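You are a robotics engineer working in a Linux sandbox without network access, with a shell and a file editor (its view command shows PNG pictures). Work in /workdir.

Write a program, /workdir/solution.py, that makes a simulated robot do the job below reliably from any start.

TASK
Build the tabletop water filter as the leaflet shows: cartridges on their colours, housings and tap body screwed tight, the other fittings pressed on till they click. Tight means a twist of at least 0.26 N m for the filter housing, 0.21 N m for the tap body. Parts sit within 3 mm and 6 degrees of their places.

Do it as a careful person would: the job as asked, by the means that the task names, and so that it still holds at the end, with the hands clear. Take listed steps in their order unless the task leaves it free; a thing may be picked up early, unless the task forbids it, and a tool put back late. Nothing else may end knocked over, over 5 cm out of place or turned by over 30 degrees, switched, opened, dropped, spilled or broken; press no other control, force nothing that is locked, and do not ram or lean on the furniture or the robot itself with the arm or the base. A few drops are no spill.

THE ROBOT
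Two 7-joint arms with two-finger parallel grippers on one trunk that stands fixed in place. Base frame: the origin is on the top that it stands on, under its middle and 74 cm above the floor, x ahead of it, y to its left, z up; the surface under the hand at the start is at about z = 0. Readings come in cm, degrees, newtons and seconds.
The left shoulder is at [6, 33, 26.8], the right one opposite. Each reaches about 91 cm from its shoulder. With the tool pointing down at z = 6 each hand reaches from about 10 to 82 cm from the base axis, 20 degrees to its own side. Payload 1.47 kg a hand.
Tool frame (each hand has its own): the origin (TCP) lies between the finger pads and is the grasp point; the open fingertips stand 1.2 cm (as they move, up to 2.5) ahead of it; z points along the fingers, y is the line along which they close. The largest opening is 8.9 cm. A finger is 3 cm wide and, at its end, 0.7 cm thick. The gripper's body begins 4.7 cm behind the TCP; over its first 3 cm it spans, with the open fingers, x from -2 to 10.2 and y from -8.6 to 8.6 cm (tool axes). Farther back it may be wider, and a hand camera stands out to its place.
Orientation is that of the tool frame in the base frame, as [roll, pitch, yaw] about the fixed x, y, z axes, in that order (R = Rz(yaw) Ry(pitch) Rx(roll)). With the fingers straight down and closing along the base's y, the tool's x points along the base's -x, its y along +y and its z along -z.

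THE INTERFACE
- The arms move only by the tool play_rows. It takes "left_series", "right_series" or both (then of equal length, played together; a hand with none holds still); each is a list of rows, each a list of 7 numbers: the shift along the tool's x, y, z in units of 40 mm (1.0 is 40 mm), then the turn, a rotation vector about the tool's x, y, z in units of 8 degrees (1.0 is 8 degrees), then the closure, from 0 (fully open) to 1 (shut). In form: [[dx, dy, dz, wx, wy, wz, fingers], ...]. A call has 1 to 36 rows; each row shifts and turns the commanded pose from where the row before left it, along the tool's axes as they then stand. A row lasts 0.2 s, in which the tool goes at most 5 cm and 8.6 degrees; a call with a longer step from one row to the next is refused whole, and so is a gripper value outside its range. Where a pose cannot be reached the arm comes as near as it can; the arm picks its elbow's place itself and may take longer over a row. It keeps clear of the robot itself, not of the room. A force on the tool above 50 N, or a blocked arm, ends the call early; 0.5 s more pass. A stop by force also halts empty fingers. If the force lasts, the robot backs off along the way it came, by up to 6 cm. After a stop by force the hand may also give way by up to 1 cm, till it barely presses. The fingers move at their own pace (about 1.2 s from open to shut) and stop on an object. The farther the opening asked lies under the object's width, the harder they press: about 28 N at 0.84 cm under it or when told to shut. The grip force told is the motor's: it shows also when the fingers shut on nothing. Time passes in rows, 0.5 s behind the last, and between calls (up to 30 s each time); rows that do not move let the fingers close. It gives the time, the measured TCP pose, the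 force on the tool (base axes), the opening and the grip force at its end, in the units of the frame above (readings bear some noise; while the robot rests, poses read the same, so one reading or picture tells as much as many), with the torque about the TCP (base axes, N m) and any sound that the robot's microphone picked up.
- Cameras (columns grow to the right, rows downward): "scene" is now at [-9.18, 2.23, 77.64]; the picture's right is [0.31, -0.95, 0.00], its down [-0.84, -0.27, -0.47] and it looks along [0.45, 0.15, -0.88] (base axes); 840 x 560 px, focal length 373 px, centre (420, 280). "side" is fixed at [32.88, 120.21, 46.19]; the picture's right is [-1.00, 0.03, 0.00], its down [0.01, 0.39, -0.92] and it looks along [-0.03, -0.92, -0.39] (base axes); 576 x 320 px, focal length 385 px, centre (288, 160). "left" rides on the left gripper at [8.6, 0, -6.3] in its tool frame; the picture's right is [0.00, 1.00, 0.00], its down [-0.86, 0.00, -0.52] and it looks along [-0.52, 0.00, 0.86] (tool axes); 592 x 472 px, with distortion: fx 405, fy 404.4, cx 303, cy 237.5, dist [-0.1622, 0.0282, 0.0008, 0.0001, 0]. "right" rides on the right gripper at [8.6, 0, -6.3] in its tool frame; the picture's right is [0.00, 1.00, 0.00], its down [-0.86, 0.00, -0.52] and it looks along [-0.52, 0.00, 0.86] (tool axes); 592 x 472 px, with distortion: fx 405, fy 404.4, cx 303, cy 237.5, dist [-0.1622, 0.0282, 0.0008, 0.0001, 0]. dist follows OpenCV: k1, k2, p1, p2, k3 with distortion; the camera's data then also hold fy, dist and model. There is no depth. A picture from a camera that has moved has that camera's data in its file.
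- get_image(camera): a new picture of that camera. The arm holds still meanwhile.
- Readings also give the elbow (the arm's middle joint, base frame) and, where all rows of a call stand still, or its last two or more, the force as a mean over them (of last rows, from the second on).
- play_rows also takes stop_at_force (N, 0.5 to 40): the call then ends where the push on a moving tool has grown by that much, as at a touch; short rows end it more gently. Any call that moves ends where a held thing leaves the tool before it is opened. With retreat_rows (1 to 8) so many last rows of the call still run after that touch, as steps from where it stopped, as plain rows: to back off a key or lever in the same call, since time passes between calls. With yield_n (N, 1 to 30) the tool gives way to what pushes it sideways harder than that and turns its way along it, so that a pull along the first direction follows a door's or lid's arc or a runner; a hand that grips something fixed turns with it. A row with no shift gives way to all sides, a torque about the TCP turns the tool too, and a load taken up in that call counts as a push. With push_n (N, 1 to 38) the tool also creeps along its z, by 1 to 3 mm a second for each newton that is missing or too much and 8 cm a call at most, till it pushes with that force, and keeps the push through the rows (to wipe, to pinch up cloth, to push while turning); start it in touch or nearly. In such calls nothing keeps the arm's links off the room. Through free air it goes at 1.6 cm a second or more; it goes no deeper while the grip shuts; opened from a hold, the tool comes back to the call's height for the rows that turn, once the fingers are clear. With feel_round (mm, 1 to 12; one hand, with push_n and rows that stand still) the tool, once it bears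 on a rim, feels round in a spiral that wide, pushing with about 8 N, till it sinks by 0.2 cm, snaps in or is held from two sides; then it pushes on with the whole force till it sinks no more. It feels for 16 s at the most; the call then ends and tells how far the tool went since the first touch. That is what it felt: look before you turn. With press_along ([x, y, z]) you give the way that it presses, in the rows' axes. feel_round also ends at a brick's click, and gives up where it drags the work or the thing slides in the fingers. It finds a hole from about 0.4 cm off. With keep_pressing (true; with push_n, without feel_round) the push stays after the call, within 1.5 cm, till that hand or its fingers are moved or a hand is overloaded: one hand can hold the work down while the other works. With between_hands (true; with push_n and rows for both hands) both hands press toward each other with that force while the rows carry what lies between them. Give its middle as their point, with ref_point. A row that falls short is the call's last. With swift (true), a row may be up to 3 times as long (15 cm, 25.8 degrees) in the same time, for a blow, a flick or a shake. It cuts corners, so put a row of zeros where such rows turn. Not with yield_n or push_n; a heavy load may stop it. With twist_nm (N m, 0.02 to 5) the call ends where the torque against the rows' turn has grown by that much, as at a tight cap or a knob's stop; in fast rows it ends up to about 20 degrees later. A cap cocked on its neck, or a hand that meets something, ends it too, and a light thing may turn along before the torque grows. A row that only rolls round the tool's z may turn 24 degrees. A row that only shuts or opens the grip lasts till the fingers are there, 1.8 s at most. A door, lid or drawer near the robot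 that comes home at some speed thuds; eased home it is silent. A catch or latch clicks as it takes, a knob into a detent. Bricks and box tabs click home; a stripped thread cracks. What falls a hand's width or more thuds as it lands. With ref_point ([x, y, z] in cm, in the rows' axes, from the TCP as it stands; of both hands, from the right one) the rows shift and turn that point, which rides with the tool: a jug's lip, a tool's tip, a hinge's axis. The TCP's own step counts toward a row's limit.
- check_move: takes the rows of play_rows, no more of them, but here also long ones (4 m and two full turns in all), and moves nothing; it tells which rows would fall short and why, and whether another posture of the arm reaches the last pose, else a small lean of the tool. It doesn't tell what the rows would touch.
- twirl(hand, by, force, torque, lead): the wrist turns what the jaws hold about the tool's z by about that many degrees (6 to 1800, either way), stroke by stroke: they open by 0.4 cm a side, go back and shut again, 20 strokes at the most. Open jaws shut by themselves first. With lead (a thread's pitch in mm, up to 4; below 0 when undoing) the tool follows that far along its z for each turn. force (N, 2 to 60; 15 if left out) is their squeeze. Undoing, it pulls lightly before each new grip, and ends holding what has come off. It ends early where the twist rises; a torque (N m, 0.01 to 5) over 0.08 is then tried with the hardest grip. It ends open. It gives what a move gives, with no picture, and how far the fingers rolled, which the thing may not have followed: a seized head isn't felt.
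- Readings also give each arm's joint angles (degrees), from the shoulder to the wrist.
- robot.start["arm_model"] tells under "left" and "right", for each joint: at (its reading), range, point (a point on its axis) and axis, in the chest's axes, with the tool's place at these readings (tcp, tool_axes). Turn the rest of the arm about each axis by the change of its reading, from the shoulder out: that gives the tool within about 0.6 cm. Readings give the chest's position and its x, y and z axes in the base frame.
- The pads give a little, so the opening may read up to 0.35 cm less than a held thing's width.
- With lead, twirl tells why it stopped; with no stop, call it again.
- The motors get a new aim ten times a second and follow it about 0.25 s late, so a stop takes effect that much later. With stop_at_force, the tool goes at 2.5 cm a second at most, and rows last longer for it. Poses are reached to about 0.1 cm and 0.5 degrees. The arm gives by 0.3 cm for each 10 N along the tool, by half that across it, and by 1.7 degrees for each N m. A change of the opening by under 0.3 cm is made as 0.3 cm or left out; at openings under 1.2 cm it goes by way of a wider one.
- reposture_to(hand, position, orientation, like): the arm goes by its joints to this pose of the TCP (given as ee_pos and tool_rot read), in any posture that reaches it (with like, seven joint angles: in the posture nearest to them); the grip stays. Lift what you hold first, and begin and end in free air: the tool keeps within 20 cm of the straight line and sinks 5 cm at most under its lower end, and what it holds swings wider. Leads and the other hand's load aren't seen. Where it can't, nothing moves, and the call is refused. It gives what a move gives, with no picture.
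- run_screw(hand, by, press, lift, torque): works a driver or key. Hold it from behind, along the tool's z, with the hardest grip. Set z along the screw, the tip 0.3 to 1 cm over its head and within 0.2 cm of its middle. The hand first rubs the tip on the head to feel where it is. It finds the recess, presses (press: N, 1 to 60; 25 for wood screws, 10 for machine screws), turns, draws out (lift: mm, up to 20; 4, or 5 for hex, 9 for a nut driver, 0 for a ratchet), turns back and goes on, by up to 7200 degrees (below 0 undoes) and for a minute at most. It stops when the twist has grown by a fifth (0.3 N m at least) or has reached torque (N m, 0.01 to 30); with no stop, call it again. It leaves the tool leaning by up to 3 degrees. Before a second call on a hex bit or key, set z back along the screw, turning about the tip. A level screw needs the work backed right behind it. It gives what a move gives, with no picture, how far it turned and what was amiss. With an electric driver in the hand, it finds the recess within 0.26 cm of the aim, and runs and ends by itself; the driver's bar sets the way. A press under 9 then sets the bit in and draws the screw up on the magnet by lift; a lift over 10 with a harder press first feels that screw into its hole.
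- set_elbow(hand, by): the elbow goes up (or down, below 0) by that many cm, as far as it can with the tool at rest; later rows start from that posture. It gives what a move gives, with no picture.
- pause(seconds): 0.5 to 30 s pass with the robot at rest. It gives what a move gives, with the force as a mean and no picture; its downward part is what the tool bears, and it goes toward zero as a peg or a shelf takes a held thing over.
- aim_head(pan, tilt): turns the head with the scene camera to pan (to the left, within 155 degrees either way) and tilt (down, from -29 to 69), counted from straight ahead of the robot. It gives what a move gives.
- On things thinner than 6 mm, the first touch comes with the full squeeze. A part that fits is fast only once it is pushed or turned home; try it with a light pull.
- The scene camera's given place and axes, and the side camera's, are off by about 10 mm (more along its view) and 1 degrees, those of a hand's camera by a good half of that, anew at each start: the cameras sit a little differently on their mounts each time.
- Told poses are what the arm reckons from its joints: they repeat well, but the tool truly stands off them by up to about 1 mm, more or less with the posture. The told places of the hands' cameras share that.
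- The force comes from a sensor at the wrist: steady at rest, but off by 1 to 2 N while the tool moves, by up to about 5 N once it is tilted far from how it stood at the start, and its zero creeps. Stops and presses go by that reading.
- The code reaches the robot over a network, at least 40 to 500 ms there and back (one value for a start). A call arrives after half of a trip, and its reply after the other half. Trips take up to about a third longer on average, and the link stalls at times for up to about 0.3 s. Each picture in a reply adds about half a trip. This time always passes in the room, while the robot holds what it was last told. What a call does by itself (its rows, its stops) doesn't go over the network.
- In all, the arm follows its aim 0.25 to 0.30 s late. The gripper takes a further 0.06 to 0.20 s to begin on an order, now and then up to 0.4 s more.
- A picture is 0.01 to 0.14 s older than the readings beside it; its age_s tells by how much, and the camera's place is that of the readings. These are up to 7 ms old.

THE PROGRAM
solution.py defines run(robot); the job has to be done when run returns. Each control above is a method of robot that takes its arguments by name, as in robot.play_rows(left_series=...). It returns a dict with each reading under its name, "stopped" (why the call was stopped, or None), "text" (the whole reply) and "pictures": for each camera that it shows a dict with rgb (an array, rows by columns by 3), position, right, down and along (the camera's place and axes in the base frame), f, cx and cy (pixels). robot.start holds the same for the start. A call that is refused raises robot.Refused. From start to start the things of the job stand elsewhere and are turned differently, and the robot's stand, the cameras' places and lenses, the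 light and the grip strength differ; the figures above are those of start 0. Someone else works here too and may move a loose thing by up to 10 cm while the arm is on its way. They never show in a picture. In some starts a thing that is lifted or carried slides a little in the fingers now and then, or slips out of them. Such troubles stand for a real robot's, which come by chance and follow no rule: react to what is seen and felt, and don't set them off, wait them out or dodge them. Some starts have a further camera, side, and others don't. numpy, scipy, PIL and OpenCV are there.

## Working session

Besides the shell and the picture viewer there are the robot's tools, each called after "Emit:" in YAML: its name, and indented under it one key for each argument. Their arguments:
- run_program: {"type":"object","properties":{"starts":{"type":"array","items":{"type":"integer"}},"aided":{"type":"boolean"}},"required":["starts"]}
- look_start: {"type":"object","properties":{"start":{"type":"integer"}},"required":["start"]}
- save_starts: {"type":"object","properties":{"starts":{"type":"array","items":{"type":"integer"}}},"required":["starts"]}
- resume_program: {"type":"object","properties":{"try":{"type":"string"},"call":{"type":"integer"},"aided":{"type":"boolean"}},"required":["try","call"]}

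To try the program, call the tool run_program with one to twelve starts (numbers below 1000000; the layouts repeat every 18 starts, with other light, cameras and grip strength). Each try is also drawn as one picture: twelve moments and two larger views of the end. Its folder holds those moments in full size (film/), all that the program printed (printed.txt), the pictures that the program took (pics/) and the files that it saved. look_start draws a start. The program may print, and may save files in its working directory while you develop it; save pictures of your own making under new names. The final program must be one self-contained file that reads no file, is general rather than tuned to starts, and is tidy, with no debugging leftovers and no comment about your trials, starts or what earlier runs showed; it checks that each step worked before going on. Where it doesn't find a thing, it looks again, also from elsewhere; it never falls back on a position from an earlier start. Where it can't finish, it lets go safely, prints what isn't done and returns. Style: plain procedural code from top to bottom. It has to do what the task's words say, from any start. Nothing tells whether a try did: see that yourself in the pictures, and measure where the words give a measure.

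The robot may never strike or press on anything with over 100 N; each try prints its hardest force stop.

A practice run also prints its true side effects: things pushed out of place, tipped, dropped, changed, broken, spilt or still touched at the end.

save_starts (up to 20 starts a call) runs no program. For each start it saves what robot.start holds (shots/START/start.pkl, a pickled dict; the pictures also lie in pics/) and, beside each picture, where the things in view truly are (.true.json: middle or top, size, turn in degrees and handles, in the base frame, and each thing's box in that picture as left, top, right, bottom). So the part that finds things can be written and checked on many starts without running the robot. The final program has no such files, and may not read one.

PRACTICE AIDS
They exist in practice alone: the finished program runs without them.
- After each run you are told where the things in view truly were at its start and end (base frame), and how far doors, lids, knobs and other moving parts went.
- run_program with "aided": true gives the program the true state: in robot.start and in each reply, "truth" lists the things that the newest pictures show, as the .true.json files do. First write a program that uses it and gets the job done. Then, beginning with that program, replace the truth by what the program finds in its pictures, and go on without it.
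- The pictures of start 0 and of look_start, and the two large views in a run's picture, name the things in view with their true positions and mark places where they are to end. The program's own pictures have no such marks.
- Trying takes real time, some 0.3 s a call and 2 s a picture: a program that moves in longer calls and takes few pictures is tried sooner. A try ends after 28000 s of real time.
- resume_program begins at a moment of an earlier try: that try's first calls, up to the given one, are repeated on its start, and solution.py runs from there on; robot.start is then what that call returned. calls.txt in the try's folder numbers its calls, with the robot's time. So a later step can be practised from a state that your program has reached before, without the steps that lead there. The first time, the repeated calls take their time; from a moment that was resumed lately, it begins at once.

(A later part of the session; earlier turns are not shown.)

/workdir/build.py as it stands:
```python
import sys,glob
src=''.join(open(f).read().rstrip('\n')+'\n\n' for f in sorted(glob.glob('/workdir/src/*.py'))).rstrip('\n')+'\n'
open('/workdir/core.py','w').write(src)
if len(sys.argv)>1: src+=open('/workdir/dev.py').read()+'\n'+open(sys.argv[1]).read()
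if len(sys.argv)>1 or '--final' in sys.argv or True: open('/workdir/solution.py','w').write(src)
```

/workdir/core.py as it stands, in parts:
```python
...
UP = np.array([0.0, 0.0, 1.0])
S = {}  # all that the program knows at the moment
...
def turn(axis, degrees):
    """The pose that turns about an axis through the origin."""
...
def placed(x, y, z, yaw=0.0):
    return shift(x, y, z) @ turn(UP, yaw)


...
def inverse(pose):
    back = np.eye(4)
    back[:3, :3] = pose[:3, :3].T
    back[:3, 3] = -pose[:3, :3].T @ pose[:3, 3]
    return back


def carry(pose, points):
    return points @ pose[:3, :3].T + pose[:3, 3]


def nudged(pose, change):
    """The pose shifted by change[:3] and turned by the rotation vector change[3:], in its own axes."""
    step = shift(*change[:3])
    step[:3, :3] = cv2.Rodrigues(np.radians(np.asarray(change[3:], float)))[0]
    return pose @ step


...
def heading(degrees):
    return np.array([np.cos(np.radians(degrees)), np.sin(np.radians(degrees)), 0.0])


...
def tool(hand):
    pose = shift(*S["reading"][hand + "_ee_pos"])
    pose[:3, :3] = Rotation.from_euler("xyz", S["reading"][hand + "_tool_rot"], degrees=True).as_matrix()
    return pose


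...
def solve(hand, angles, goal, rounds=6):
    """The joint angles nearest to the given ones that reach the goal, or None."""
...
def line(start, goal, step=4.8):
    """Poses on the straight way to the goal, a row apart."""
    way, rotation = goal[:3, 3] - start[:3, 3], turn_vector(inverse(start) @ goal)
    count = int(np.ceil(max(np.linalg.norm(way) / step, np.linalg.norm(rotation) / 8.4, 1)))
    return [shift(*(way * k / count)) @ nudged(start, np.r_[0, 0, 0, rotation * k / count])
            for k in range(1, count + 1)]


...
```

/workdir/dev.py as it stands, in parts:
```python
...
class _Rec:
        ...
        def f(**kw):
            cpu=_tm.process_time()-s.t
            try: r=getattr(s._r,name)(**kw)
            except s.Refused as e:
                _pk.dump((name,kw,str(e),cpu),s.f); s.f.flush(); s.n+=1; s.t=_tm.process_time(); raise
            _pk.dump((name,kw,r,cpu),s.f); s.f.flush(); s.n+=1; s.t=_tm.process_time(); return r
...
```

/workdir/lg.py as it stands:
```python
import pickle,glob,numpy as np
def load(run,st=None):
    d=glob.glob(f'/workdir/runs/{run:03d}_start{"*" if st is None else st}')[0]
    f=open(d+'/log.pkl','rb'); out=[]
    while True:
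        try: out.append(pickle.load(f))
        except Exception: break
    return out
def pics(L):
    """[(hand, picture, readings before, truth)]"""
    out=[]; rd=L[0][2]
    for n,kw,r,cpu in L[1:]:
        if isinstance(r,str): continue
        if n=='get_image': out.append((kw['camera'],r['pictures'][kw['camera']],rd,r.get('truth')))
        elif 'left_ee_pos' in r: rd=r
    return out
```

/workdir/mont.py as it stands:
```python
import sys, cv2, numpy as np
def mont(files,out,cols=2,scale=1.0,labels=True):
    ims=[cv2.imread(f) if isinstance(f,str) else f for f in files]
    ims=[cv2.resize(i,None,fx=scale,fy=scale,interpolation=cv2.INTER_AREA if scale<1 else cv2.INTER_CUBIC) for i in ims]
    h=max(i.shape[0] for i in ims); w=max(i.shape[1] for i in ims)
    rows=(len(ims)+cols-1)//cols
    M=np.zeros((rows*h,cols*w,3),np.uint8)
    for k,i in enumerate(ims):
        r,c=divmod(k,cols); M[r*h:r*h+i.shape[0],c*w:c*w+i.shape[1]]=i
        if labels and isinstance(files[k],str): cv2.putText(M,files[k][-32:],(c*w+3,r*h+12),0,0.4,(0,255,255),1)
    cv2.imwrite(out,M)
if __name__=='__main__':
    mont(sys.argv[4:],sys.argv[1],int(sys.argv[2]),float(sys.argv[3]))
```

View /workdir/v/a.png

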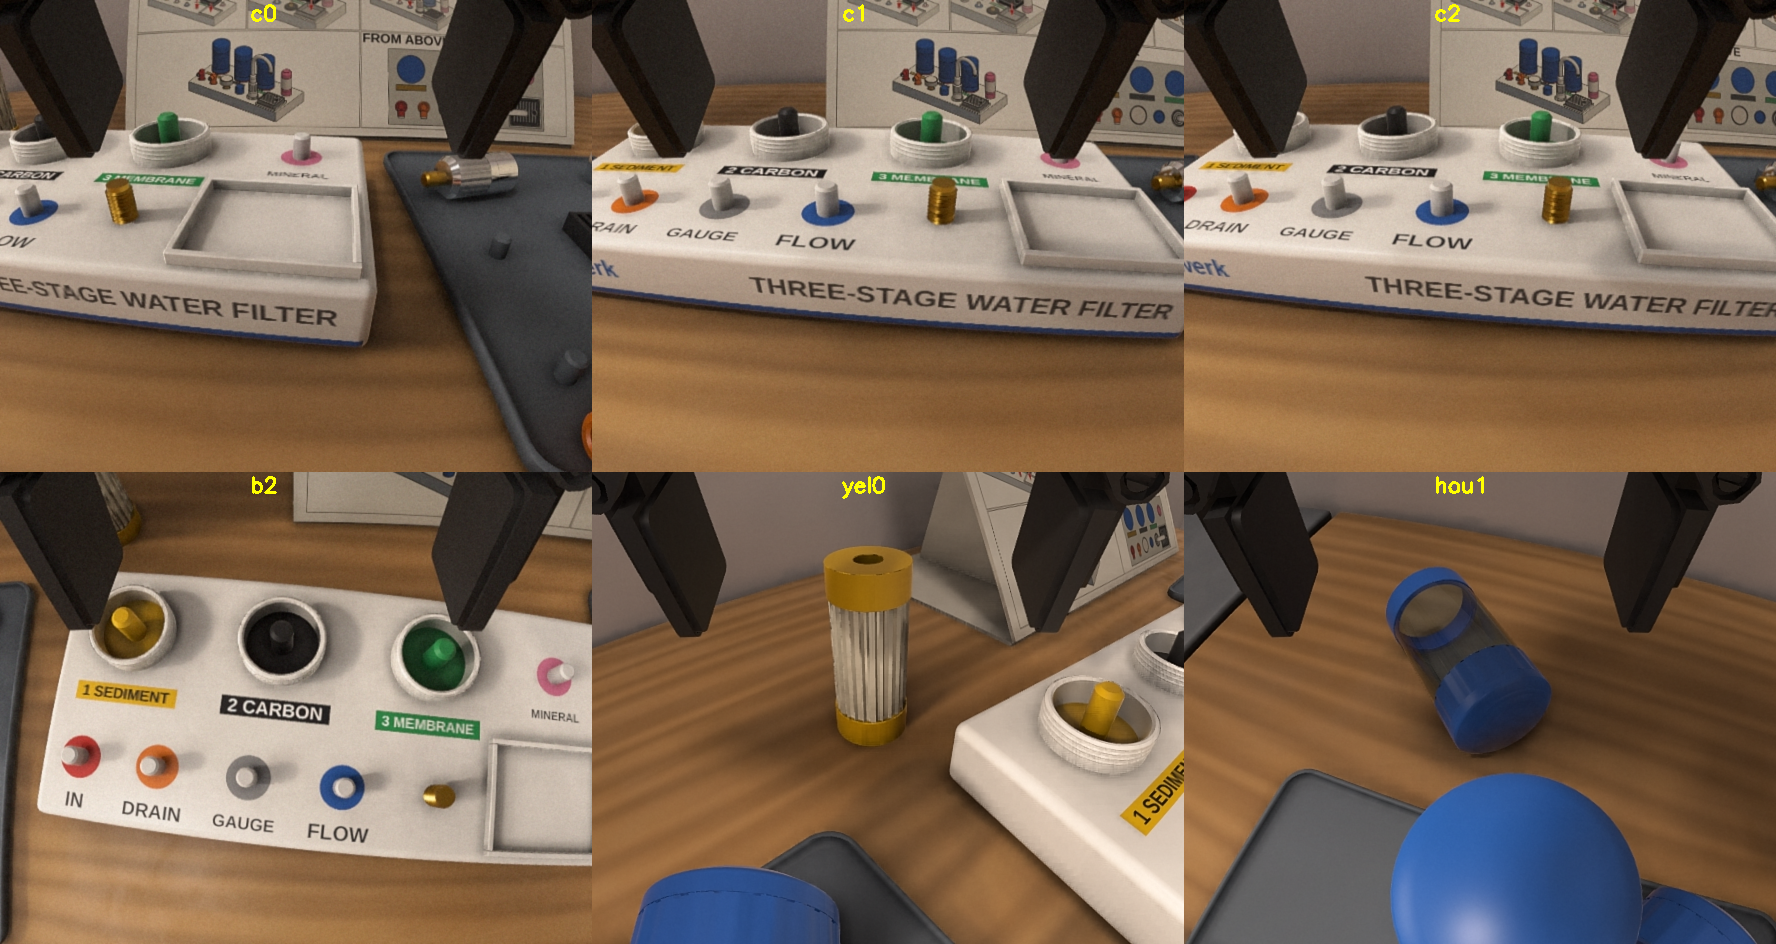

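```bash
cd /workdir && cat > src/40_shapes.py <<'EOF'

# ---------------------------------------------------------------- the shapes of things
# A solid is (colour, corner points, core line); a shape is a set of convex solids.

def rod(colour, start, end, radius, end_radius=None, sides=36):
    start, end = np.array(start, float), np.array(end, float)
    axis = (end - start) / np.linalg.norm(end - start)
    across = np.cross(axis, (0, 1, 0) if abs(axis[1]) < 0.9 else (1, 0, 0))
    across /= np.linalg.norm(across)
    angles = np.arange(sides)[:, None] * 2 * np.pi / sides
    circle = np.cos(angles) * across + np.sin(angles) * np.cross(axis, across)
    return colour, np.vstack([start + radius * circle, end + (end_radius or radius) * circle]), (start, end)


def lathe(*sections, at=(0, 0)):
    """Upright round solids, each given as (colour, bottom, top, radius[, radius at the top])."""
    return [rod(colour, (*at, bottom), (*at, top), *radii) for colour, bottom, top, *radii in sections]


def block(colour, low, high):
    corners = np.array([(x, y, z) for x in (low[0], high[0]) for y in (low[1], high[1]) for z in (low[2], high[2])], float)
    middle, half = corners.mean(axis=0), np.ptp(corners, axis=0) / 2
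    along = np.where(half == half.max(), half - np.median(half), 0)
    return colour, corners, (middle - along, middle + along)


def hoop(colour, inner, outer, bottom, top, at=(0, 0), count=12):
    solids = []
    for k in range(count):
        rays = np.array([heading(360 * (k + part) / count) for part in np.linspace(0, 1, 4)])
        corners = np.vstack([rays * radius + (*at, z) for radius in (inner, outer) for z in (bottom, top)])
        solids.append((colour, corners, (corners[0], corners[3])))
    return solids


def frame(colour, length, width, wall, bottom, top, at=(0, 0)):
    (x, y), a, b = at, length / 2, width / 2
    return ([block(colour, (x - a, y + k, bottom), (x + a, y + k + wall, top)) for k in (-b, b - wall)]
            + [block(colour, (x + k, y - b, bottom), (x + k + wall, y + b, top)) for k in (-a, a - wall)])


def beneath(solid, depth):
    """The solid, to be drawn before whatever stands on it."""
    return solid[0], solid[1], (np.array([0.0, 0.0, -depth]), np.array([0.0, 0.0, -depth - 1]))


def shape(solids):
    points = np.vstack([solid[1] for solid in solids])
    ends = np.cumsum([len(solid[1]) for solid in solids])
    middle = (points.min(axis=0) + points.max(axis=0)) / 2
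    return {"points": points, "spans": list(zip(np.r_[0, ends[:-1]], ends)), "middle": middle,
            "colours": [solid[0] for solid in solids], "cores": np.array([solid[2] for solid in solids], float),
            "radius": np.linalg.norm(points - middle, axis=1).max()}
EOF
cat > vis0.py <<'EOF'
# scratch copy of the vision core for measuring
from core import *
import lg,pickle
np.set_printoptions(precision=3,suppress=True,linewidth=170)
MOUNT=np.array([[0,-.8558,-.5173,8.62],[1,0,0,0],[0,-.5173,.8558,-6.35],[0,0,0,1.]])
W,H=720,560
_maps={}
def mkview(p,toolpose=None,mount=None):
    key=(p['f'],p['cx'],p['cy'])
    K=np.array([[p['f'],0,p['cx']],[0,p['fy'],p['cy']],[0,0,1.]]); K2=np.array([[p['f'],0,W/2],[0,p['f'],H/2],[0,0,1.]])
    if key not in _maps: _maps[key]=cv2.initUndistortRectifyMap(K,np.array(p['dist']),None,K2,(W,H),cv2.CV_32FC1)
    m=_maps[key]
    rgb=cv2.remap(p['rgb'],*m,cv2.INTER_CUBIC)
    valid=(m[0]>2)&(m[0]<589)&(m[1]>2)&(m[1]<469)
    if toolpose is None:
        cam=np.eye(4); cam[:3,:3]=np.stack([p['right'],p['down'],p['along']],1); cam[:3,3]=p['position']; toolpose=cam@inverse(MOUNT)
    return {'rgb':rgb,'img':cv2.GaussianBlur(rgb.astype(np.float32),(0,0),.6),'valid':valid,'f':p['f'],'tool':toolpose,'camera':toolpose@(MOUNT if mount is None else mount)}
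def tl(r,h):
    S['reading']=r; return tool(h)
def project(view,pts,pose=np.eye(4)):
    c=carry(inverse(view['camera'])@pose,pts)
    return c[...,:2]/np.maximum(c[...,2:],.5)*view['f']+(W/2,H/2)
def outline(view,sh,pose,most=400):
    uv=project(view,sh['points'],pose).astype(np.float32)
    eye=carry(inverse(pose),view['camera'][:3,3]); a,b=sh['cores'][:,0],sh['cores'][:,1]
    t=np.clip(((eye-a)*(b-a)).sum(1)/np.maximum(((b-a)**2).sum(1),1e-9),0,1)[:,None]
    far=np.linalg.norm(a+(.002+.996*t)*(b-a)-eye,axis=1)
    lab=np.zeros((H,W),np.uint8); I=[];J=[];K=[]
    for k in np.argsort(-far):
        s,e=sh['spans'][k]; h=cv2.convexHull(uv[s:e],returnPoints=False).ravel()+s
        cv2.fillConvexPoly(lab,np.round(uv[h]*16).astype(np.int32),int(k+1),shift=4)
        I.append(h);J.append(np.roll(h,-1));K.append(np.full(len(h),k))
    I,J,K=map(np.concatenate,(I,J,K)); d=uv[J]-uv[I]; ln=np.linalg.norm(d,axis=1)+1e-6; c=np.cumsum(ln)
    s=np.arange(1,c[-1],2.); i=np.searchsorted(c,s); t=1-(c[i]-s)/ln[i]
    n=np.stack([d[i,1],-d[i,0]],1)/ln[i,None]; q=uv[I[i]]+t[:,None]*d[i]
    def at(im,q): 
        q=np.round(q).astype(int); return im[np.clip(q[:,1],0,H-1),np.clip(q[:,0],0,W-1)]
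    names=np.array(['']+sh['colours']); li,lo=at(lab,q-1.8*n),at(lab,q+1.8*n)
    ok=(li==K[i]+1)&(names[lo]!=names[li])&at(view['valid'],q)&(np.r_[1e9,far][lo]>far[K[i]])
    ok=np.flatnonzero(ok); ok=ok[::max(1,int(np.ceil(len(ok)/most)))]
    return I[i][ok],J[i][ok],t[ok,None],n[ok],names[li][ok],names[lo][ok],lab
def peaks(view,q,n,reach):
    s=np.arange(-reach-2,reach+2.1,1.); g=(q[:,None]+s[None,:,None]*n[:,None]).astype(np.float32)
    v=cv2.remap(view['img'],g[...,0],g[...,1],cv2.INTER_LINEAR)
    e=np.linalg.norm(v[:,2:]-v[:,:-2],axis=2); rel=e/(v[:,1:-1].mean(2)+30)
    a,b,c=e[:,:-2],e[:,1:-1],e[:,2:]
    off=s[2:-2]+np.clip(.5*(a-c)/np.minimum(a-2*b+c,-1e-6),-.5,.5); r=rel[:,1:-1]
    return off,((b>=a)&(b>c))*r**2/(r**2+.15**2)
def bundle(items,x0,sig,reaches=(10,6,3,2),verbose=False,skip=None):
    """items(x) -> list of (view, shape, pose); generic fit of all parameters"""
    x=np.array(x0,float); sig=np.array(sig,float)
    for reach in reaches:
        it=items(x); O=[outline(*a) for a in it]
        def pts(it): return [project(v,s['points'][o[0]]*(1-o[2])+s['points'][o[1]]*o[2],p) for (v,s,p),o in zip(it,O)]
        Q=pts(it); P=[peaks(a[0],q,o[3],reach) for a,q,o in zip(it,Q,O) if len(q)]
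        off,st=np.vstack([p[0] for p in P]),np.vstack([p[1] for p in P]); N=np.vstack([o[3] for o in O]); Q=np.vstack(Q)
        if skip: st*=~np.concatenate([np.isin(o[4],skip) for o in O])[:,None]
        st*=~np.concatenate([a[0]['hid'][np.clip(q[:,1].astype(int),0,H-1),np.clip(q[:,0].astype(int),0,W-1)] if 'hid' in a[0] else np.zeros(len(q),bool) for a,q in zip(it,pts(it))])[:,None]
        Jc=np.stack([((np.vstack(pts(items(x+1e-3*e)))-Q)*N).sum(1)/1e-3 for e in np.eye(len(x))],1)
        dx=np.zeros(len(x))
        for sc in np.geomspace(reach*.6,max(.7,reach*.2),8):
            w=st*np.exp(-.5*((off-(Jc@dx)[:,None])/sc)**2); ws=w.sum(1); tg=(w*off).sum(1)/(ws+1e-9); ww=ws/(ws+.2)/sc**2/6
            dx=np.linalg.solve((Jc.T*ww)@Jc+np.diag(sig**-2.),(Jc.T*ww)@tg+(x0-x)*sig**-2.)
        x+=dx
    res=tg-Jc@dx; good=ws>.3
    if verbose: print('n',len(ws),'good',good.mean().round(2),'med',np.median(abs(res[good])).round(2))
    return x
def overlay(view,things,zoom=2,margin=25,gamma=.8,crop=True):
    Q=[]
    for sh,pose in things:
        o=outline(view,sh,pose,900); Q.append(project(view,sh['points'][o[0]]*(1-o[2])+sh['points'][o[1]]*o[2],pose))
    Q=np.vstack(Q)
    if crop and len(Q): lo=np.maximum(Q.min(0)-margin,0).astype(int); hi=np.minimum(Q.max(0)+margin,(W,H)).astype(int)
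    else: lo,hi=np.array([0,0]),np.array([W,H])
    if zoom>20: zoom=zoom/max(hi-lo)
    im=cv2.resize((255*(view['rgb'][lo[1]:hi[1],lo[0]:hi[0],::-1]/255.)**gamma).astype(np.uint8),None,fx=zoom,fy=zoom,interpolation=cv2.INTER_CUBIC)
    for q in Q: cv2.circle(im,tuple(np.round(((q-lo+.5)*zoom-.5)*8).astype(int)),6,(0,255,0),-1,cv2.LINE_AA,3)
    return cv2.rotate(im,cv2.ROTATE_180)
def fingermask(v):
    m=np.zeros((H,W),np.uint8); m[345:,:235]=1; m[345:,485:]=1; v['hid']=m>0; return v
EOF
python3 build.py x/survey.py; cat > m1.py <<'EOF'
from vis0 import *
from mont import mont
import u
G=dict(x0=-13.9,x1=-9.4,x2=-4.4,x3=.6,yd=-4.2,px=12.9,py=3.3,s0=-11.9,s1=-3.4,s2=5.1,ys=3.3,yl=-.4,lw=6,lh=1.1,rd=1.2,rs=.45,hs=1.4,ro=2.35,ri=2.05,ho=1.3,rp=.55,hp=2.3,tx=5.7,ty=-4.2,rt=.6,ht=1.7,wx=12.4,wy=-4.2,wl=7.4,ww=6.4,wt=.3,wh=.7,L=33,Wd=15)
def base(g):
    T=3.8; s=[beneath(block('white',(-g['L']/2,-g['Wd']/2,.3),(g['L']/2,g['Wd']/2,T-.2)),200)]
    for c,at in zip(('red','orange','grey','blue','pink'),[(g['x%d'%i],g['yd']) for i in range(4)]+[(g['px'],g['py'])]):
        s+=[beneath(lathe((c,T,T+.02,g['rd']),at=at)[0],100)]+lathe(('stub',T,T+g['hs']-.1,g['rs']),('stub',T+g['hs']-.1,T+g['hs'],g['rs'],g['rs']-.1),at=at)
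    for i,c in enumerate(('yellow','black','green')):
        x=g['s%d'%i]; at=(x,g['ys'])
        s+=[beneath(block(c,(x-g['lw']/2,g['yl']-g['lh']/2,T),(x+g['lw']/2,g['yl']+g['lh']/2,T+.02)),100),beneath(lathe((c,T,T+.05,g['ri']+.05),at=at)[0],100)]
        s+=hoop('sock',g['ri'],g['ro'],T,T+g['ho'],at)+lathe((c,T,T+g['hp']-.2,g['rp']),(c,T+g['hp']-.2,T+g['hp'],g['rp'],g['rp']-.2),at=at)
    s+=lathe(('brass',T,T+g['ht'],g['rt']),at=(g['tx'],g['ty']))+frame('frame',g['wl'],g['ww'],g['wt'],T,T+g['wh'],(g['wx'],g['wy']))
    return shape(s)
def calibrate(V,b,sh):
    def items(x): return [(dict(v,camera=v['tool']@nudged(MOUNT,x[:6])),sh,placed(x[6],x[7],0,x[8])) for v in V]
    return bundle(items,np.r_[np.zeros(6),b],[.6]*3+[.7]*3+[.2,.2,1],(20,14,10,6,3,2),True)
if __name__=='__main__':
    sh=base(G); out={}
    for st in range(12):
        L=lg.load(6,st); P=lg.pics(L); t=[t for t in L[0][2]['truth'] if t['name']=='filter base'][0]; b=[*t['centre'][:2],t['yaw']]
        for h,Ps in (('right',P[8:11]),('left',P[11:14])):
            V=[fingermask(mkview(p,tl(r,h))) for _,p,r,_ in Ps]
            x=calibrate(V,b,sh); print(st,h,x[:6],x[6:]-b); out[st,h]=x
    pickle.dump(out,open('m1.pkl','wb'))
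EOF
time python3 m1.py 2>&1 | paste - -
```

```text
n 1127 good 0.5 med 0.4	0 right [-0.375  0.462  0.244  0.465 -0.01  -0.014] [ 0.116  0.062 -0.313]
n 1111 good 0.56 med 0.43	0 left [-0.399  0.381 -0.687  0.008  0.282  0.411] [0.19  0.078 0.205]
n 1096 good 0.55 med 0.38	1 right [ 0.067  0.215  0.464 -0.19   0.155  0.142] [-0.118 -0.098  0.387]
n 1072 good 0.5 med 0.46	1 left [-0.502  0.41  -0.102  0.517  0.141  0.356] [-0.024 -0.131  0.071]
n 1117 good 0.56 med 0.43	2 right [ 0.254 -0.17   0.102 -0.265  0.351 -0.044] [ 0.149  0.025 -0.321]
n 1103 good 0.5 med 0.45	2 left [-0.005 -0.551  1.087 -0.348  0.176 -0.005] [ 0.174  0.075 -0.343]
n 1116 good 0.54 med 0.43	3 right [ 0.552  0.633 -0.028  0.438 -0.226 -0.229] [0.152 0.118 0.332]
n 1119 good 0.53 med 0.44	3 left [-0.082 -0.19  -0.533 -0.124  0.798  0.685] [0.182 0.097 0.285]
n 1144 good 0.58 med 0.38	4 right [ 0.295  0.275 -0.403  0.496  0.135 -0.042] [ 0.172  0.004 -0.031]
n 1077 good 0.62 med 0.37	4 left [-0.002 -0.11  -0.951 -0.603  0.47   0.491] [0.201 0.114 0.155]
n 1076 good 0.55 med 0.42	5 right [-0.018 -0.59   0.805 -0.398  0.705  0.041] [ 0.214  0.148 -0.166]
n 1112 good 0.5 med 0.42	5 left [-0.128  0.273 -0.09  -1.017 -0.025  0.004] [ 0.135 -0.025  0.026]
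n 1127 good 0.54 med 0.38	6 right [-0.653 -0.363  0.227 -0.165  0.259  0.338] [0.26  0.121 0.09 ]
n 1093 good 0.6 med 0.39	6 left [ 0.514 -0.83   0.279  0.452 -0.192 -0.056] [0.247 0.121 0.088]
n 1098 good 0.56 med 0.46	7 right [ 0.408  0.328 -0.147 -0.499  0.154  0.135] [0.219 0.122 0.617]
n 1112 good 0.57 med 0.37	7 left [ 0.043  0.678  0.321  0.417 -0.177 -0.21 ] [ 0.246  0.219 -0.036]
n 1118 good 0.6 med 0.35	8 right [-0.165  0.884 -0.187  0.156  0.35   0.083] [ 0.278  0.093 -0.198]
n 1088 good 0.47 med 0.4	8 left [-0.742  0.496  0.522  0.401  0.294 -0.052] [ 0.193  0.127 -0.781]
n 1094 good 0.52 med 0.46	9 right [-0.306  0.077 -0.216 -0.647 -0.004  0.1  ] [0.175 0.075 0.11 ]
n 1083 good 0.56 med 0.4	9 left [-0.459  0.391  1.596 -0.16   0.713  0.436] [ 0.185  0.139 -0.023]
n 1080 good 0.58 med 0.43	10 right [-0.384  0.326 -0.95   0.201  0.306  0.227] [ 0.206  0.129 -0.157]
n 1094 good 0.59 med 0.39	10 left [0.188 0.016 0.537 0.161 0.343 0.069] [ 0.26   0.123 -0.144]
n 1106 good 0.57 med 0.44	11 right [-0.36  -0.192  0.111  0.018 -0.621 -0.382] [ 0.216  0.141 -0.181]
n 1091 good 0.57 med 0.46	11 left [-0.219  0.418  0.748 -0.061  0.152  0.071] [ 0.204  0.045 -0.091]
real	0m2.994s
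user	0m3.297s
sys	0m0.143s
```

```bash
cd /workdir && cat > m2.py <<'EOF'
from m1 import *
out=pickle.load(open('m1.pkl','rb'))
sets=[]
for st in range(0,12):
    P=lg.pics(lg.load(6,st))
    for h,Ps in (('right',P[8:11]),('left',P[11:14])):
        V=[fingermask(mkview(p,tl(r,h))) for _,p,r,_ in Ps]
        sets.append((V,out[st,h]))
sets.append(([fingermask(mkview(u.pic(3,n))) for n in 'c0 c1 c2 b0 b1 b2 b3'.split()],out[0,'right']))
keys=[k for k in G if k not in('L','Wd')]
def items(x):
    g=dict(G); g.update(zip(keys,x)); sh=base(g); it=[]
    for i,(V,_) in enumerate(sets):
        y=x[len(keys)+9*i:][:9]; m=nudged(MOUNT,y[:6]); b=placed(y[6],y[7],0,y[8])
        it+=[(dict(v,camera=v['tool']@m),sh,b) for v in V]
    return it
x0=np.r_[[G[k] for k in keys],np.concatenate([s[1] for s in sets])]
x=bundle(items,x0,[.2]*len(keys)+([.6]*3+[.7]*3+[.3,.3,1])*len(sets),(10,6,6,4,3,2,2),True,skip=['white'])
print({k:round(float(v),2) for k,v in zip(keys,x)}); print(x[len(keys):].reshape(-1,9)[:,:6].mean(0),x[len(keys):].reshape(-1,9)[:,:6].std(0))
pickle.dump((keys,x),open('m2.pkl','wb'))
it=items(x)
mont([overlay(it[k][0],[it[k][1:]],1000,0) for k in (-7,-6,-2,3)],'v/a.png',2)
EOF
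time python3 m2.py
```

```text
n 29081 good 0.61 med 0.27
{'x0': -13.91, 'x1': -9.4, 'x2': -4.4, 'x3': 0.6, 'yd': -4.2, 'px': 12.93, 'py': 3.3, 's0': -11.91, 's1': -3.4, 's2': 5.1, 'ys': 3.3, 'yl': -0.4, 'lw': 5.97, 'lh': 1.07, 'rd': 1.19, 'rs': 0.5, 'hs': 1.32, 'ro': 2.34, 'ri': 2.1, 'ho': 1.29, 'rp': 0.61, 'hp': 2.37, 'tx': 5.62, 'ty': -4.2, 'rt': 0.58, 'ht': 1.54, 'wx': 12.52, 'wy': -4.02, 'wl': 7.17, 'ww': 6.31, 'wt': -0.01, 'wh': 0.48}
[-0.018  0.176  0.116  0.04  -0.025 -0.045] [0.339 0.4   0.586 0.296 0.323 0.321]
real	0m24.263s
user	0m27.331s
sys	0m1.345s
```

View /workdir/v/a.png

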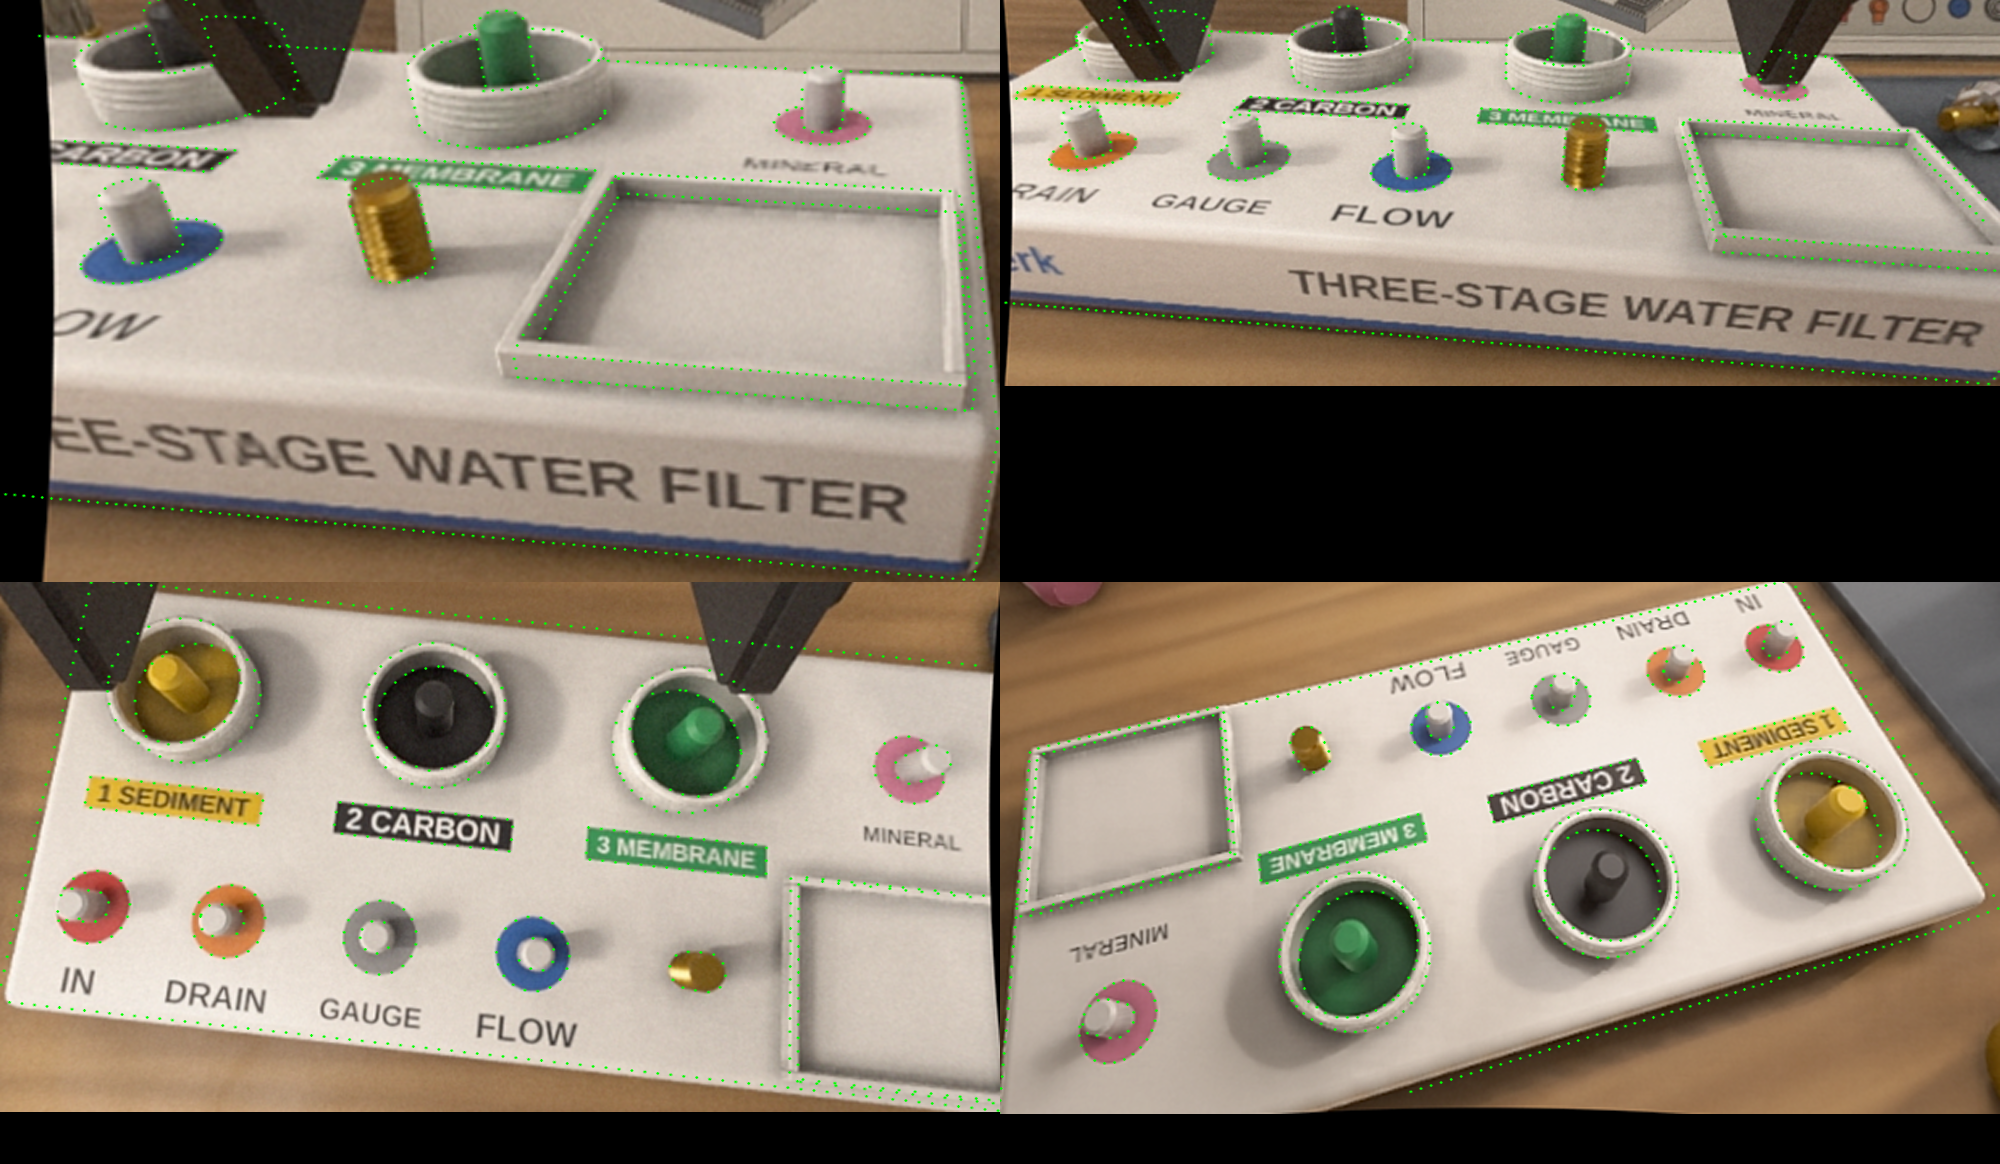

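```bash
cd /workdir && cat > m3.py <<'EOF'
from m1 import *
keys,x=pickle.load(open('m2.pkl','rb'))
def rect(v,pose,o,w,h,ppc=50):
    xs=(np.arange(int(w*ppc))+.5)/ppc-w/2; ys=h/2-(np.arange(int(h*ppc))+.5)/ppc
    X=np.stack(np.broadcast_arrays(o[0]+xs[None],o[1]+ys[:,None],np.array(o[2])),-1)
    uv=project(v,X,pose).astype(np.float32); return cv2.remap(v['img'],uv[...,0],uv[...,1],cv2.INTER_CUBIC)
if __name__=='__main__':
  ims=[]
  Vs=[]
  for st in range(12):
    P=lg.pics(lg.load(6,st))
    for j,(h,Ps) in enumerate((('right',P[8:11]),('left',P[11:14]))):
        y=x[len(keys)+9*(2*st+j):][:9]
        for _,p,r,_ in Ps: Vs.append((mkview(p,tl(r,h),nudged(MOUNT,y[:6])),placed(y[6],y[7],0,y[8])))
  for z in (3.8,4.2,4.4,4.6):
    R=[rect(v,b,(12.4,-4.2,z),9,8,55).mean(2) for v,b in Vs]
    R=[r/np.median(r) for r in R if np.percentile(r[60:380,50:440],2)>60]
    m=np.median(R,0); im=cv2.cvtColor(np.clip((m-.75)*600,0,255).astype(np.uint8),cv2.COLOR_GRAY2BGR); ims.append(im)
    px=m[150:300].mean(0); py=m[:,150:350].mean(1)
    def ext(p,f):
        g=np.gradient(p); return [(round(f(i),2),round(float(g[i]*100),1)) for i in range(1,len(g)-1) if abs(g[i])>.006 and abs(g[i])>=abs(g[i-1]) and abs(g[i])>abs(g[i+1])]
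    print(z,len(R),ext(px,lambda i:12.4+(i+.5)/55-4.5),ext(py,lambda i:-4.2+4-(i+.5)/55))
  mont(ims,'v/a.png',4)
EOF
python3 m3.py
```

```text
3.8 43 [(8.29, -0.7), (8.36, -0.7), (8.78, 0.7), (8.91, 3.0), (8.96, 2.8), (9.09, 0.7), (9.24, -2.3), (9.29, -2.4), (15.33, -0.7), (15.4, -0.7), (15.45, -0.8), (15.56, -0.7), (15.67, -0.8), (15.93, 0.6), (16.13, 2.4), (16.18, 2.4), (16.51, -7.0), (16.69, -1.2)] [(-0.28, -0.7), (-0.35, -0.7), (-0.43, -0.7), (-0.5, -0.7), (-0.7, -1.3), (-0.83, -1.1), (-0.9, 2.7), (-1.03, 4.0), (-1.21, -1.9), (-6.37, -0.7), (-6.54, -0.9), (-6.74, -1.4), (-6.9, -2.0), (-7.12, 4.8), (-7.28, 3.4), (-7.39, -1.7), (-7.57, -5.0), (-7.68, -2.2), (-7.81, -1.3)]
4.2 43 [(8.15, -0.7), (8.22, -0.7), (8.38, -0.7), (8.69, 3.9), (9.0, -3.0), (14.98, -0.7), (15.04, -0.6), (15.13, -0.7), (15.25, -0.9), (15.56, 0.6), (15.8, 3.3), (16.16, -7.1)] [(-0.37, -0.8), (-0.52, -0.8), (-0.59, -1.0), (-0.68, -1.0), (-0.86, 4.4), (-1.12, -2.0), (-1.15, -1.9), (-1.45, 0.6), (-1.54, 0.7), (-6.25, -0.8), (-6.28, -0.8), (-6.39, -0.8), (-6.54, -1.1), (-6.7, -2.0), (-6.94, 5.9), (-7.21, -4.6), (-7.34, -2.9), (-7.41, -4.4), (-7.65, -1.1), (-7.72, -0.6), (-7.81, -1.7)]
4.4 43 [(7.96, -0.6), (8.07, -0.7), (8.25, -0.8), (8.6, 4.0), (8.87, -3.2), (9.35, 0.6), (14.85, -0.7), (14.96, -0.7), (15.09, -0.9), (15.16, -0.8), (15.2, -0.7), (15.45, 0.7), (15.64, 3.3), (15.95, -6.8)] [(-0.26, -0.7), (-0.46, -1.1), (-0.52, -1.0), (-0.63, -1.2), (-0.85, 4.3), (-1.1, -2.7), (-1.46, 0.6), (-1.52, 0.6), (-6.32, -1.0), (-6.41, -1.3), (-6.57, -1.8), (-6.63, -1.8), (-6.77, 2.1), (-6.88, 5.1), (-7.15, -4.4), (-7.25, -3.3), (-7.3, -3.8), (-7.45, -0.8), (-7.63, -1.2), (-7.81, -1.5)]
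4.6 42 [(7.98, -0.7), (8.09, -0.7), (8.15, -0.8), (8.47, 3.9), (8.64, -1.4), (8.71, -2.4), (8.82, -2.3), (8.96, 0.6), (9.16, 0.7), (14.67, -0.7), (14.82, -0.8), (14.87, -0.8), (14.93, -0.8), (15.0, -0.7), (15.05, -0.6), (15.42, 2.9), (15.76, -7.0)] [(-0.46, -1.1), (-0.55, -1.2), (-0.72, 2.8), (-0.81, 3.3), (-0.86, 3.1), (-1.1, -2.0), (-1.48, 0.6), (-6.08, -0.6), (-6.28, -1.3), (-6.45, -1.7), (-6.54, -1.9), (-6.68, 3.1), (-6.83, 5.1), (-7.14, -5.3), (-7.39, -1.1), (-7.61, -0.8), (-7.77, -0.8), (-7.81, -1.2)]
```

View /workdir/v/a.png

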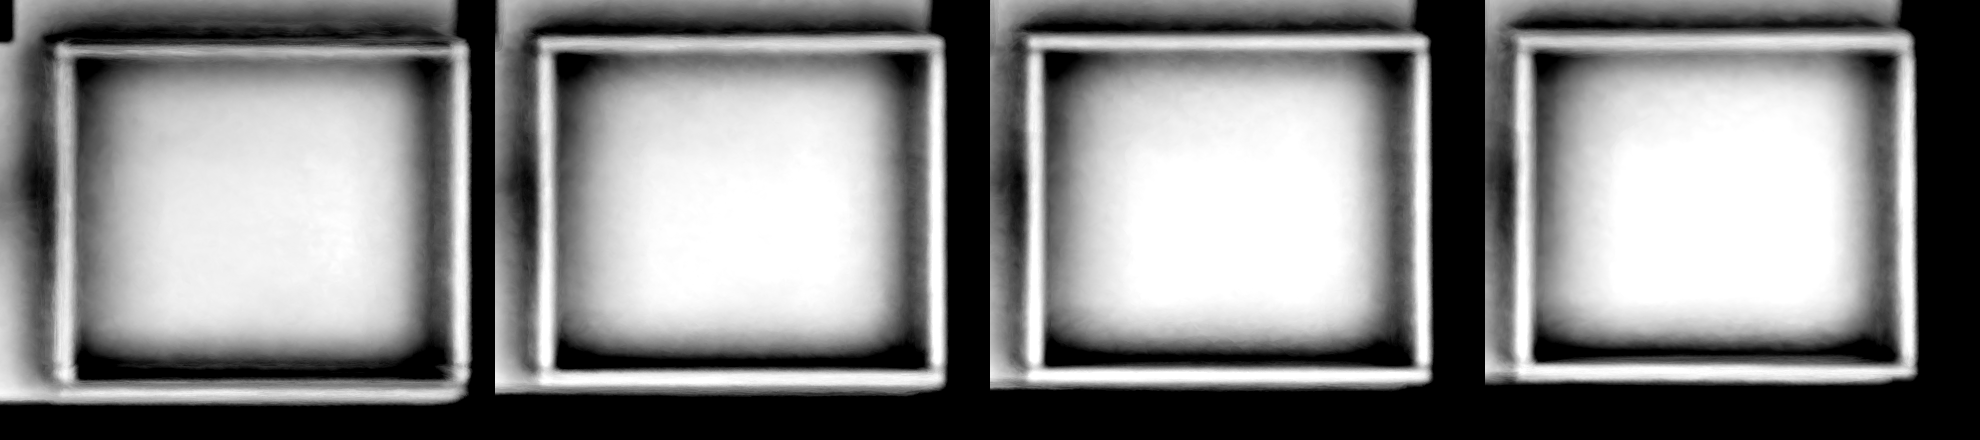

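```bash
cd /workdir && cat > m4.py <<'EOF'
from m1 import *
keys,x=pickle.load(open('m2.pkl','rb'))
Vs=[]
for st in range(0,12,2):
    P=lg.pics(lg.load(6,st))
    for j,(h,Ps) in enumerate((('right',P[8:11]),('left',P[11:14]))):
        y=x[len(keys)+9*(2*st+j):][:9]
        for _,p,r,_ in Ps: Vs.append((fingermask(mkview(p,tl(r,h),nudged(MOUNT,y[:6]))),placed(y[6],y[7],0,y[8])))
y=x[-9:]; print(y, x[len(keys):][:18])
C=[(fingermask(mkview(u.pic(3,n),None,nudged(MOUNT,y[:6]))),placed(y[6],y[7],0,y[8])) for n in 'c0 c1 c2 b0 b1 b2 b3'.split()]
def items(x):
    sh=shape(frame('top',x[2],x[3],x[4],x[5]-.01,x[5],x[:2])); return [(v,sh,b) for v,b in Vs+C*4]
for z in (4.3,4.4):
    r=bundle(items,[12.3,-4,7.4,6.4,.3,z],[.1]*6,(3,2,2,2),True); print(r)
EOF
python3 m4.py; python3 - <<'EOF'
import json
for t in json.load(open('/workdir/shots/0/pics/000_scene.true.json' if 0 else __import__('glob').glob('/workdir/shots/0/**/*scene*.true.json',recursive=True)[0])):
    print({k:v for k,v in t.items() if k not in('box',)}) if isinstance(t,dict) else print(t)
EOF
```

```text
[ -0.345   0.469   0.224   0.36   -0.177  -0.328  37.662  21.126 -95.976] [ -0.208   0.488   0.232   0.536  -0.387  -0.122  37.737  21.156 -96.187  -0.455   0.348  -0.69   -0.075   0.388   0.516  37.802  21.173 -95.849]
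n 18370 good 0.78 med 0.24
[12.309 -4.026  7.375  6.354  0.286  4.324]
n 18370 good 0.78 med 0.24
[12.309 -4.026  7.375  6.354  0.286  4.324]
time_s
things
```

```bash
cd /workdir && python3 - <<'EOF'
import lg
L=lg.load(6,0)
for t in L[0][2]['truth']: print({k:v for k,v in t.items() if k not in('box',)})
EOF
cat > m5.py <<'EOF'
from m1 import *
keys,xx=pickle.load(open('m2.pkl','rb')); MR=nudged(MOUNT,xx[-9:-3]); ML=nudged(MOUNT,xx[len(keys)+9:][:6])
def V4(n):
    r=u.rep(4,n); h=list(r['pictures'])[0]; return fingermask(mkview(r['pictures'][h],None,MR if h=='right' else ML))
def lying(x,y,z,yaw,spin=0,pitch=0): return placed(x,y,z,yaw)@turn((0,1,0),90-pitch)@turn(UP,spin)
ims=[]
def do(name,views,g,mk,pose,p0,ps,fix=(),reaches=(24,16,10,6,4,3,2),sg=.15,**kw):
    ks=[k for k in g if k not in fix]; V=[V4(n) for n in views.split()]
    def items(x):
        gg=dict(g); gg.update(zip(ks,x)); s=shape(mk(type('o',(),gg))); return [(v,s,pose(*x[len(ks):])) for v in V]
    x=np.r_[[g[k] for k in ks],p0]
    if reaches:
        x=bundle(items,x,[.001]*len(ks)+ps,reaches,**kw)
        x=bundle(items,x,[sg]*len(ks)+ps,(10,6,4,3,2,2),True,**kw)
    print(name,{k:round(float(v),2) for k,v in zip(ks,x)},x[len(ks):])
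    for v,s,p in items(x)[:2]: ims.append(overlay(v,[(s,p)],480))
if __name__=='__main__':
    from m3 import rect
    for n,o in (('tap0',(41.5,-2.8,1.9)),('or1',(24,-3.2,1.4)),('pink0',(15,5,1.6)),('wash0',(27,-20.6,1.8))):
        v=V4(n); print(n,v['camera'][:3,3],v['camera'][:3,2])
        im=rect(v,placed(*o[:2],0,-90),(0,0,o[2]),12,12,40)[...,::-1].astype(np.uint8).copy(); 
        for k in range(13): cv2.line(im,(k*40,0),(k*40,480),(255,255,0),1); cv2.line(im,(0,k*40),(480,k*40),(255,255,0),1)
        ims.append(im)
    mont(ims,'v/a.png',4)
EOF
python3 m5.py
```

```text
{'name': 'filter base', 'centre': [37.6, 21.1, 3.1], 'size': [33.0, 15.0, 6.1], 'yaw': -96.0, 'tilt': 0, 'foot_top_z': [0.0, 6.1]}
{'name': 'sealing ring', 'centre': [26.4, 63.6, 1.4], 'size': [5.6, 5.6, 0.4], 'yaw': -90.0, 'tilt': 0, 'foot_top_z': [1.2, 1.7]}
{'name': 'yellow cartridge', 'centre': [52.2, 36.7, 4.6], 'size': [3.8, 3.6, 9.2], 'yaw': 145.0, 'tilt': 0, 'foot_top_z': [0.0, 9.2]}
{'name': 'sealing ring', 'centre': [26.4, 55.0, 1.4], 'size': [5.6, 5.6, 0.4], 'yaw': -90.0, 'tilt': 0, 'foot_top_z': [1.2, 1.7]}
{'name': 'black cartridge', 'centre': [35.4, 73.8, 4.6], 'size': [3.8, 3.6, 9.2], 'yaw': 71.0, 'tilt': 0, 'foot_top_z': [0.0, 9.2]}
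{'name': 'sealing ring', 'centre': [26.4, 46.4, 1.4], 'size': [5.6, 5.6, 0.4], 'yaw': -90.0, 'tilt': 0, 'foot_top_z': [1.2, 1.7]}
{'name': 'green cartridge', 'centre': [35.0, 55.0, 5.1], 'size': [3.8, 3.6, 9.2], 'yaw': -90.0, 'tilt': 0, 'foot_top_z': [0.5, 9.7]}
{'name': 'tap washer', 'centre': [26.9, -20.6, 1.5], 'size': [3.8, 3.8, 0.6], 'yaw': -88.0, 'tilt': 0, 'foot_top_z': [1.2, 1.8]}
{'name': 'drip well', 'centre': [35.2, -20.4, 1.4], 'size': [6.6, 5.6, 1.8], 'yaw': -88.0, 'tilt': 0, 'foot_top_z': [0.5, 2.3]}
{'name': 'drip grid', 'centre': [34.9, -11.1, 1.8], 'size': [5.8, 4.8, 2.6], 'yaw': -88.0, 'tilt': 0, 'foot_top_z': [0.5, 3.1]}
{'name': 'filter housing', 'centre': [56.1, 61.2, 2.8], 'size': [5.6, 5.6, 10.2], 'yaw': -133.0, 'tilt': 90, 'foot_top_z': [0.0, 5.6]}
{'name': 'filter housing', 'centre': [43.6, 55.0, 5.6], 'size': [5.6, 5.6, 10.2], 'yaw': -90.0, 'tilt': 0, 'foot_top_z': [0.5, 10.7]}
{'name': 'filter housing', 'centre': [41.2, 49.9, 3.3], 'size': [5.6, 5.6, 10.2], 'yaw': 56.0, 'tilt': 90, 'foot_top_z': [0.4, 6.2]}
{'name': 'red elbow', 'centre': [20.3, 31.5, 0.8], 'size': [1.8, 2.8, 3.4], 'yaw': -48.0, 'tilt': 90, 'foot_top_z': [-0.2, 1.9]}
{'name': 'orange elbow', 'centre': [24.0, -3.2, 1.4], 'size': [1.8, 2.8, 3.4], 'yaw': 9.0, 'tilt': 89, 'foot_top_z': [0.2, 2.5]}
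{'name': 'pressure gauge', 'centre': [12.0, -4.8, 1.7], 'size': [4.0, 4.0, 3.4], 'yaw': 151.0, 'tilt': 0, 'foot_top_z': [0.0, 3.4]}
tap0 [35.118 -2.815 11.881] [ 0.511 -0.004 -0.859]
or1 [24.12  -8.819 13.911] [ 0.01   0.279 -0.96 ]
pink0 [21.28  -3.469 13.632] [-0.254  0.445 -0.859]
wash0 [ 28.817 -26.07   19.635] [ 0.005  0.582 -0.813]
```

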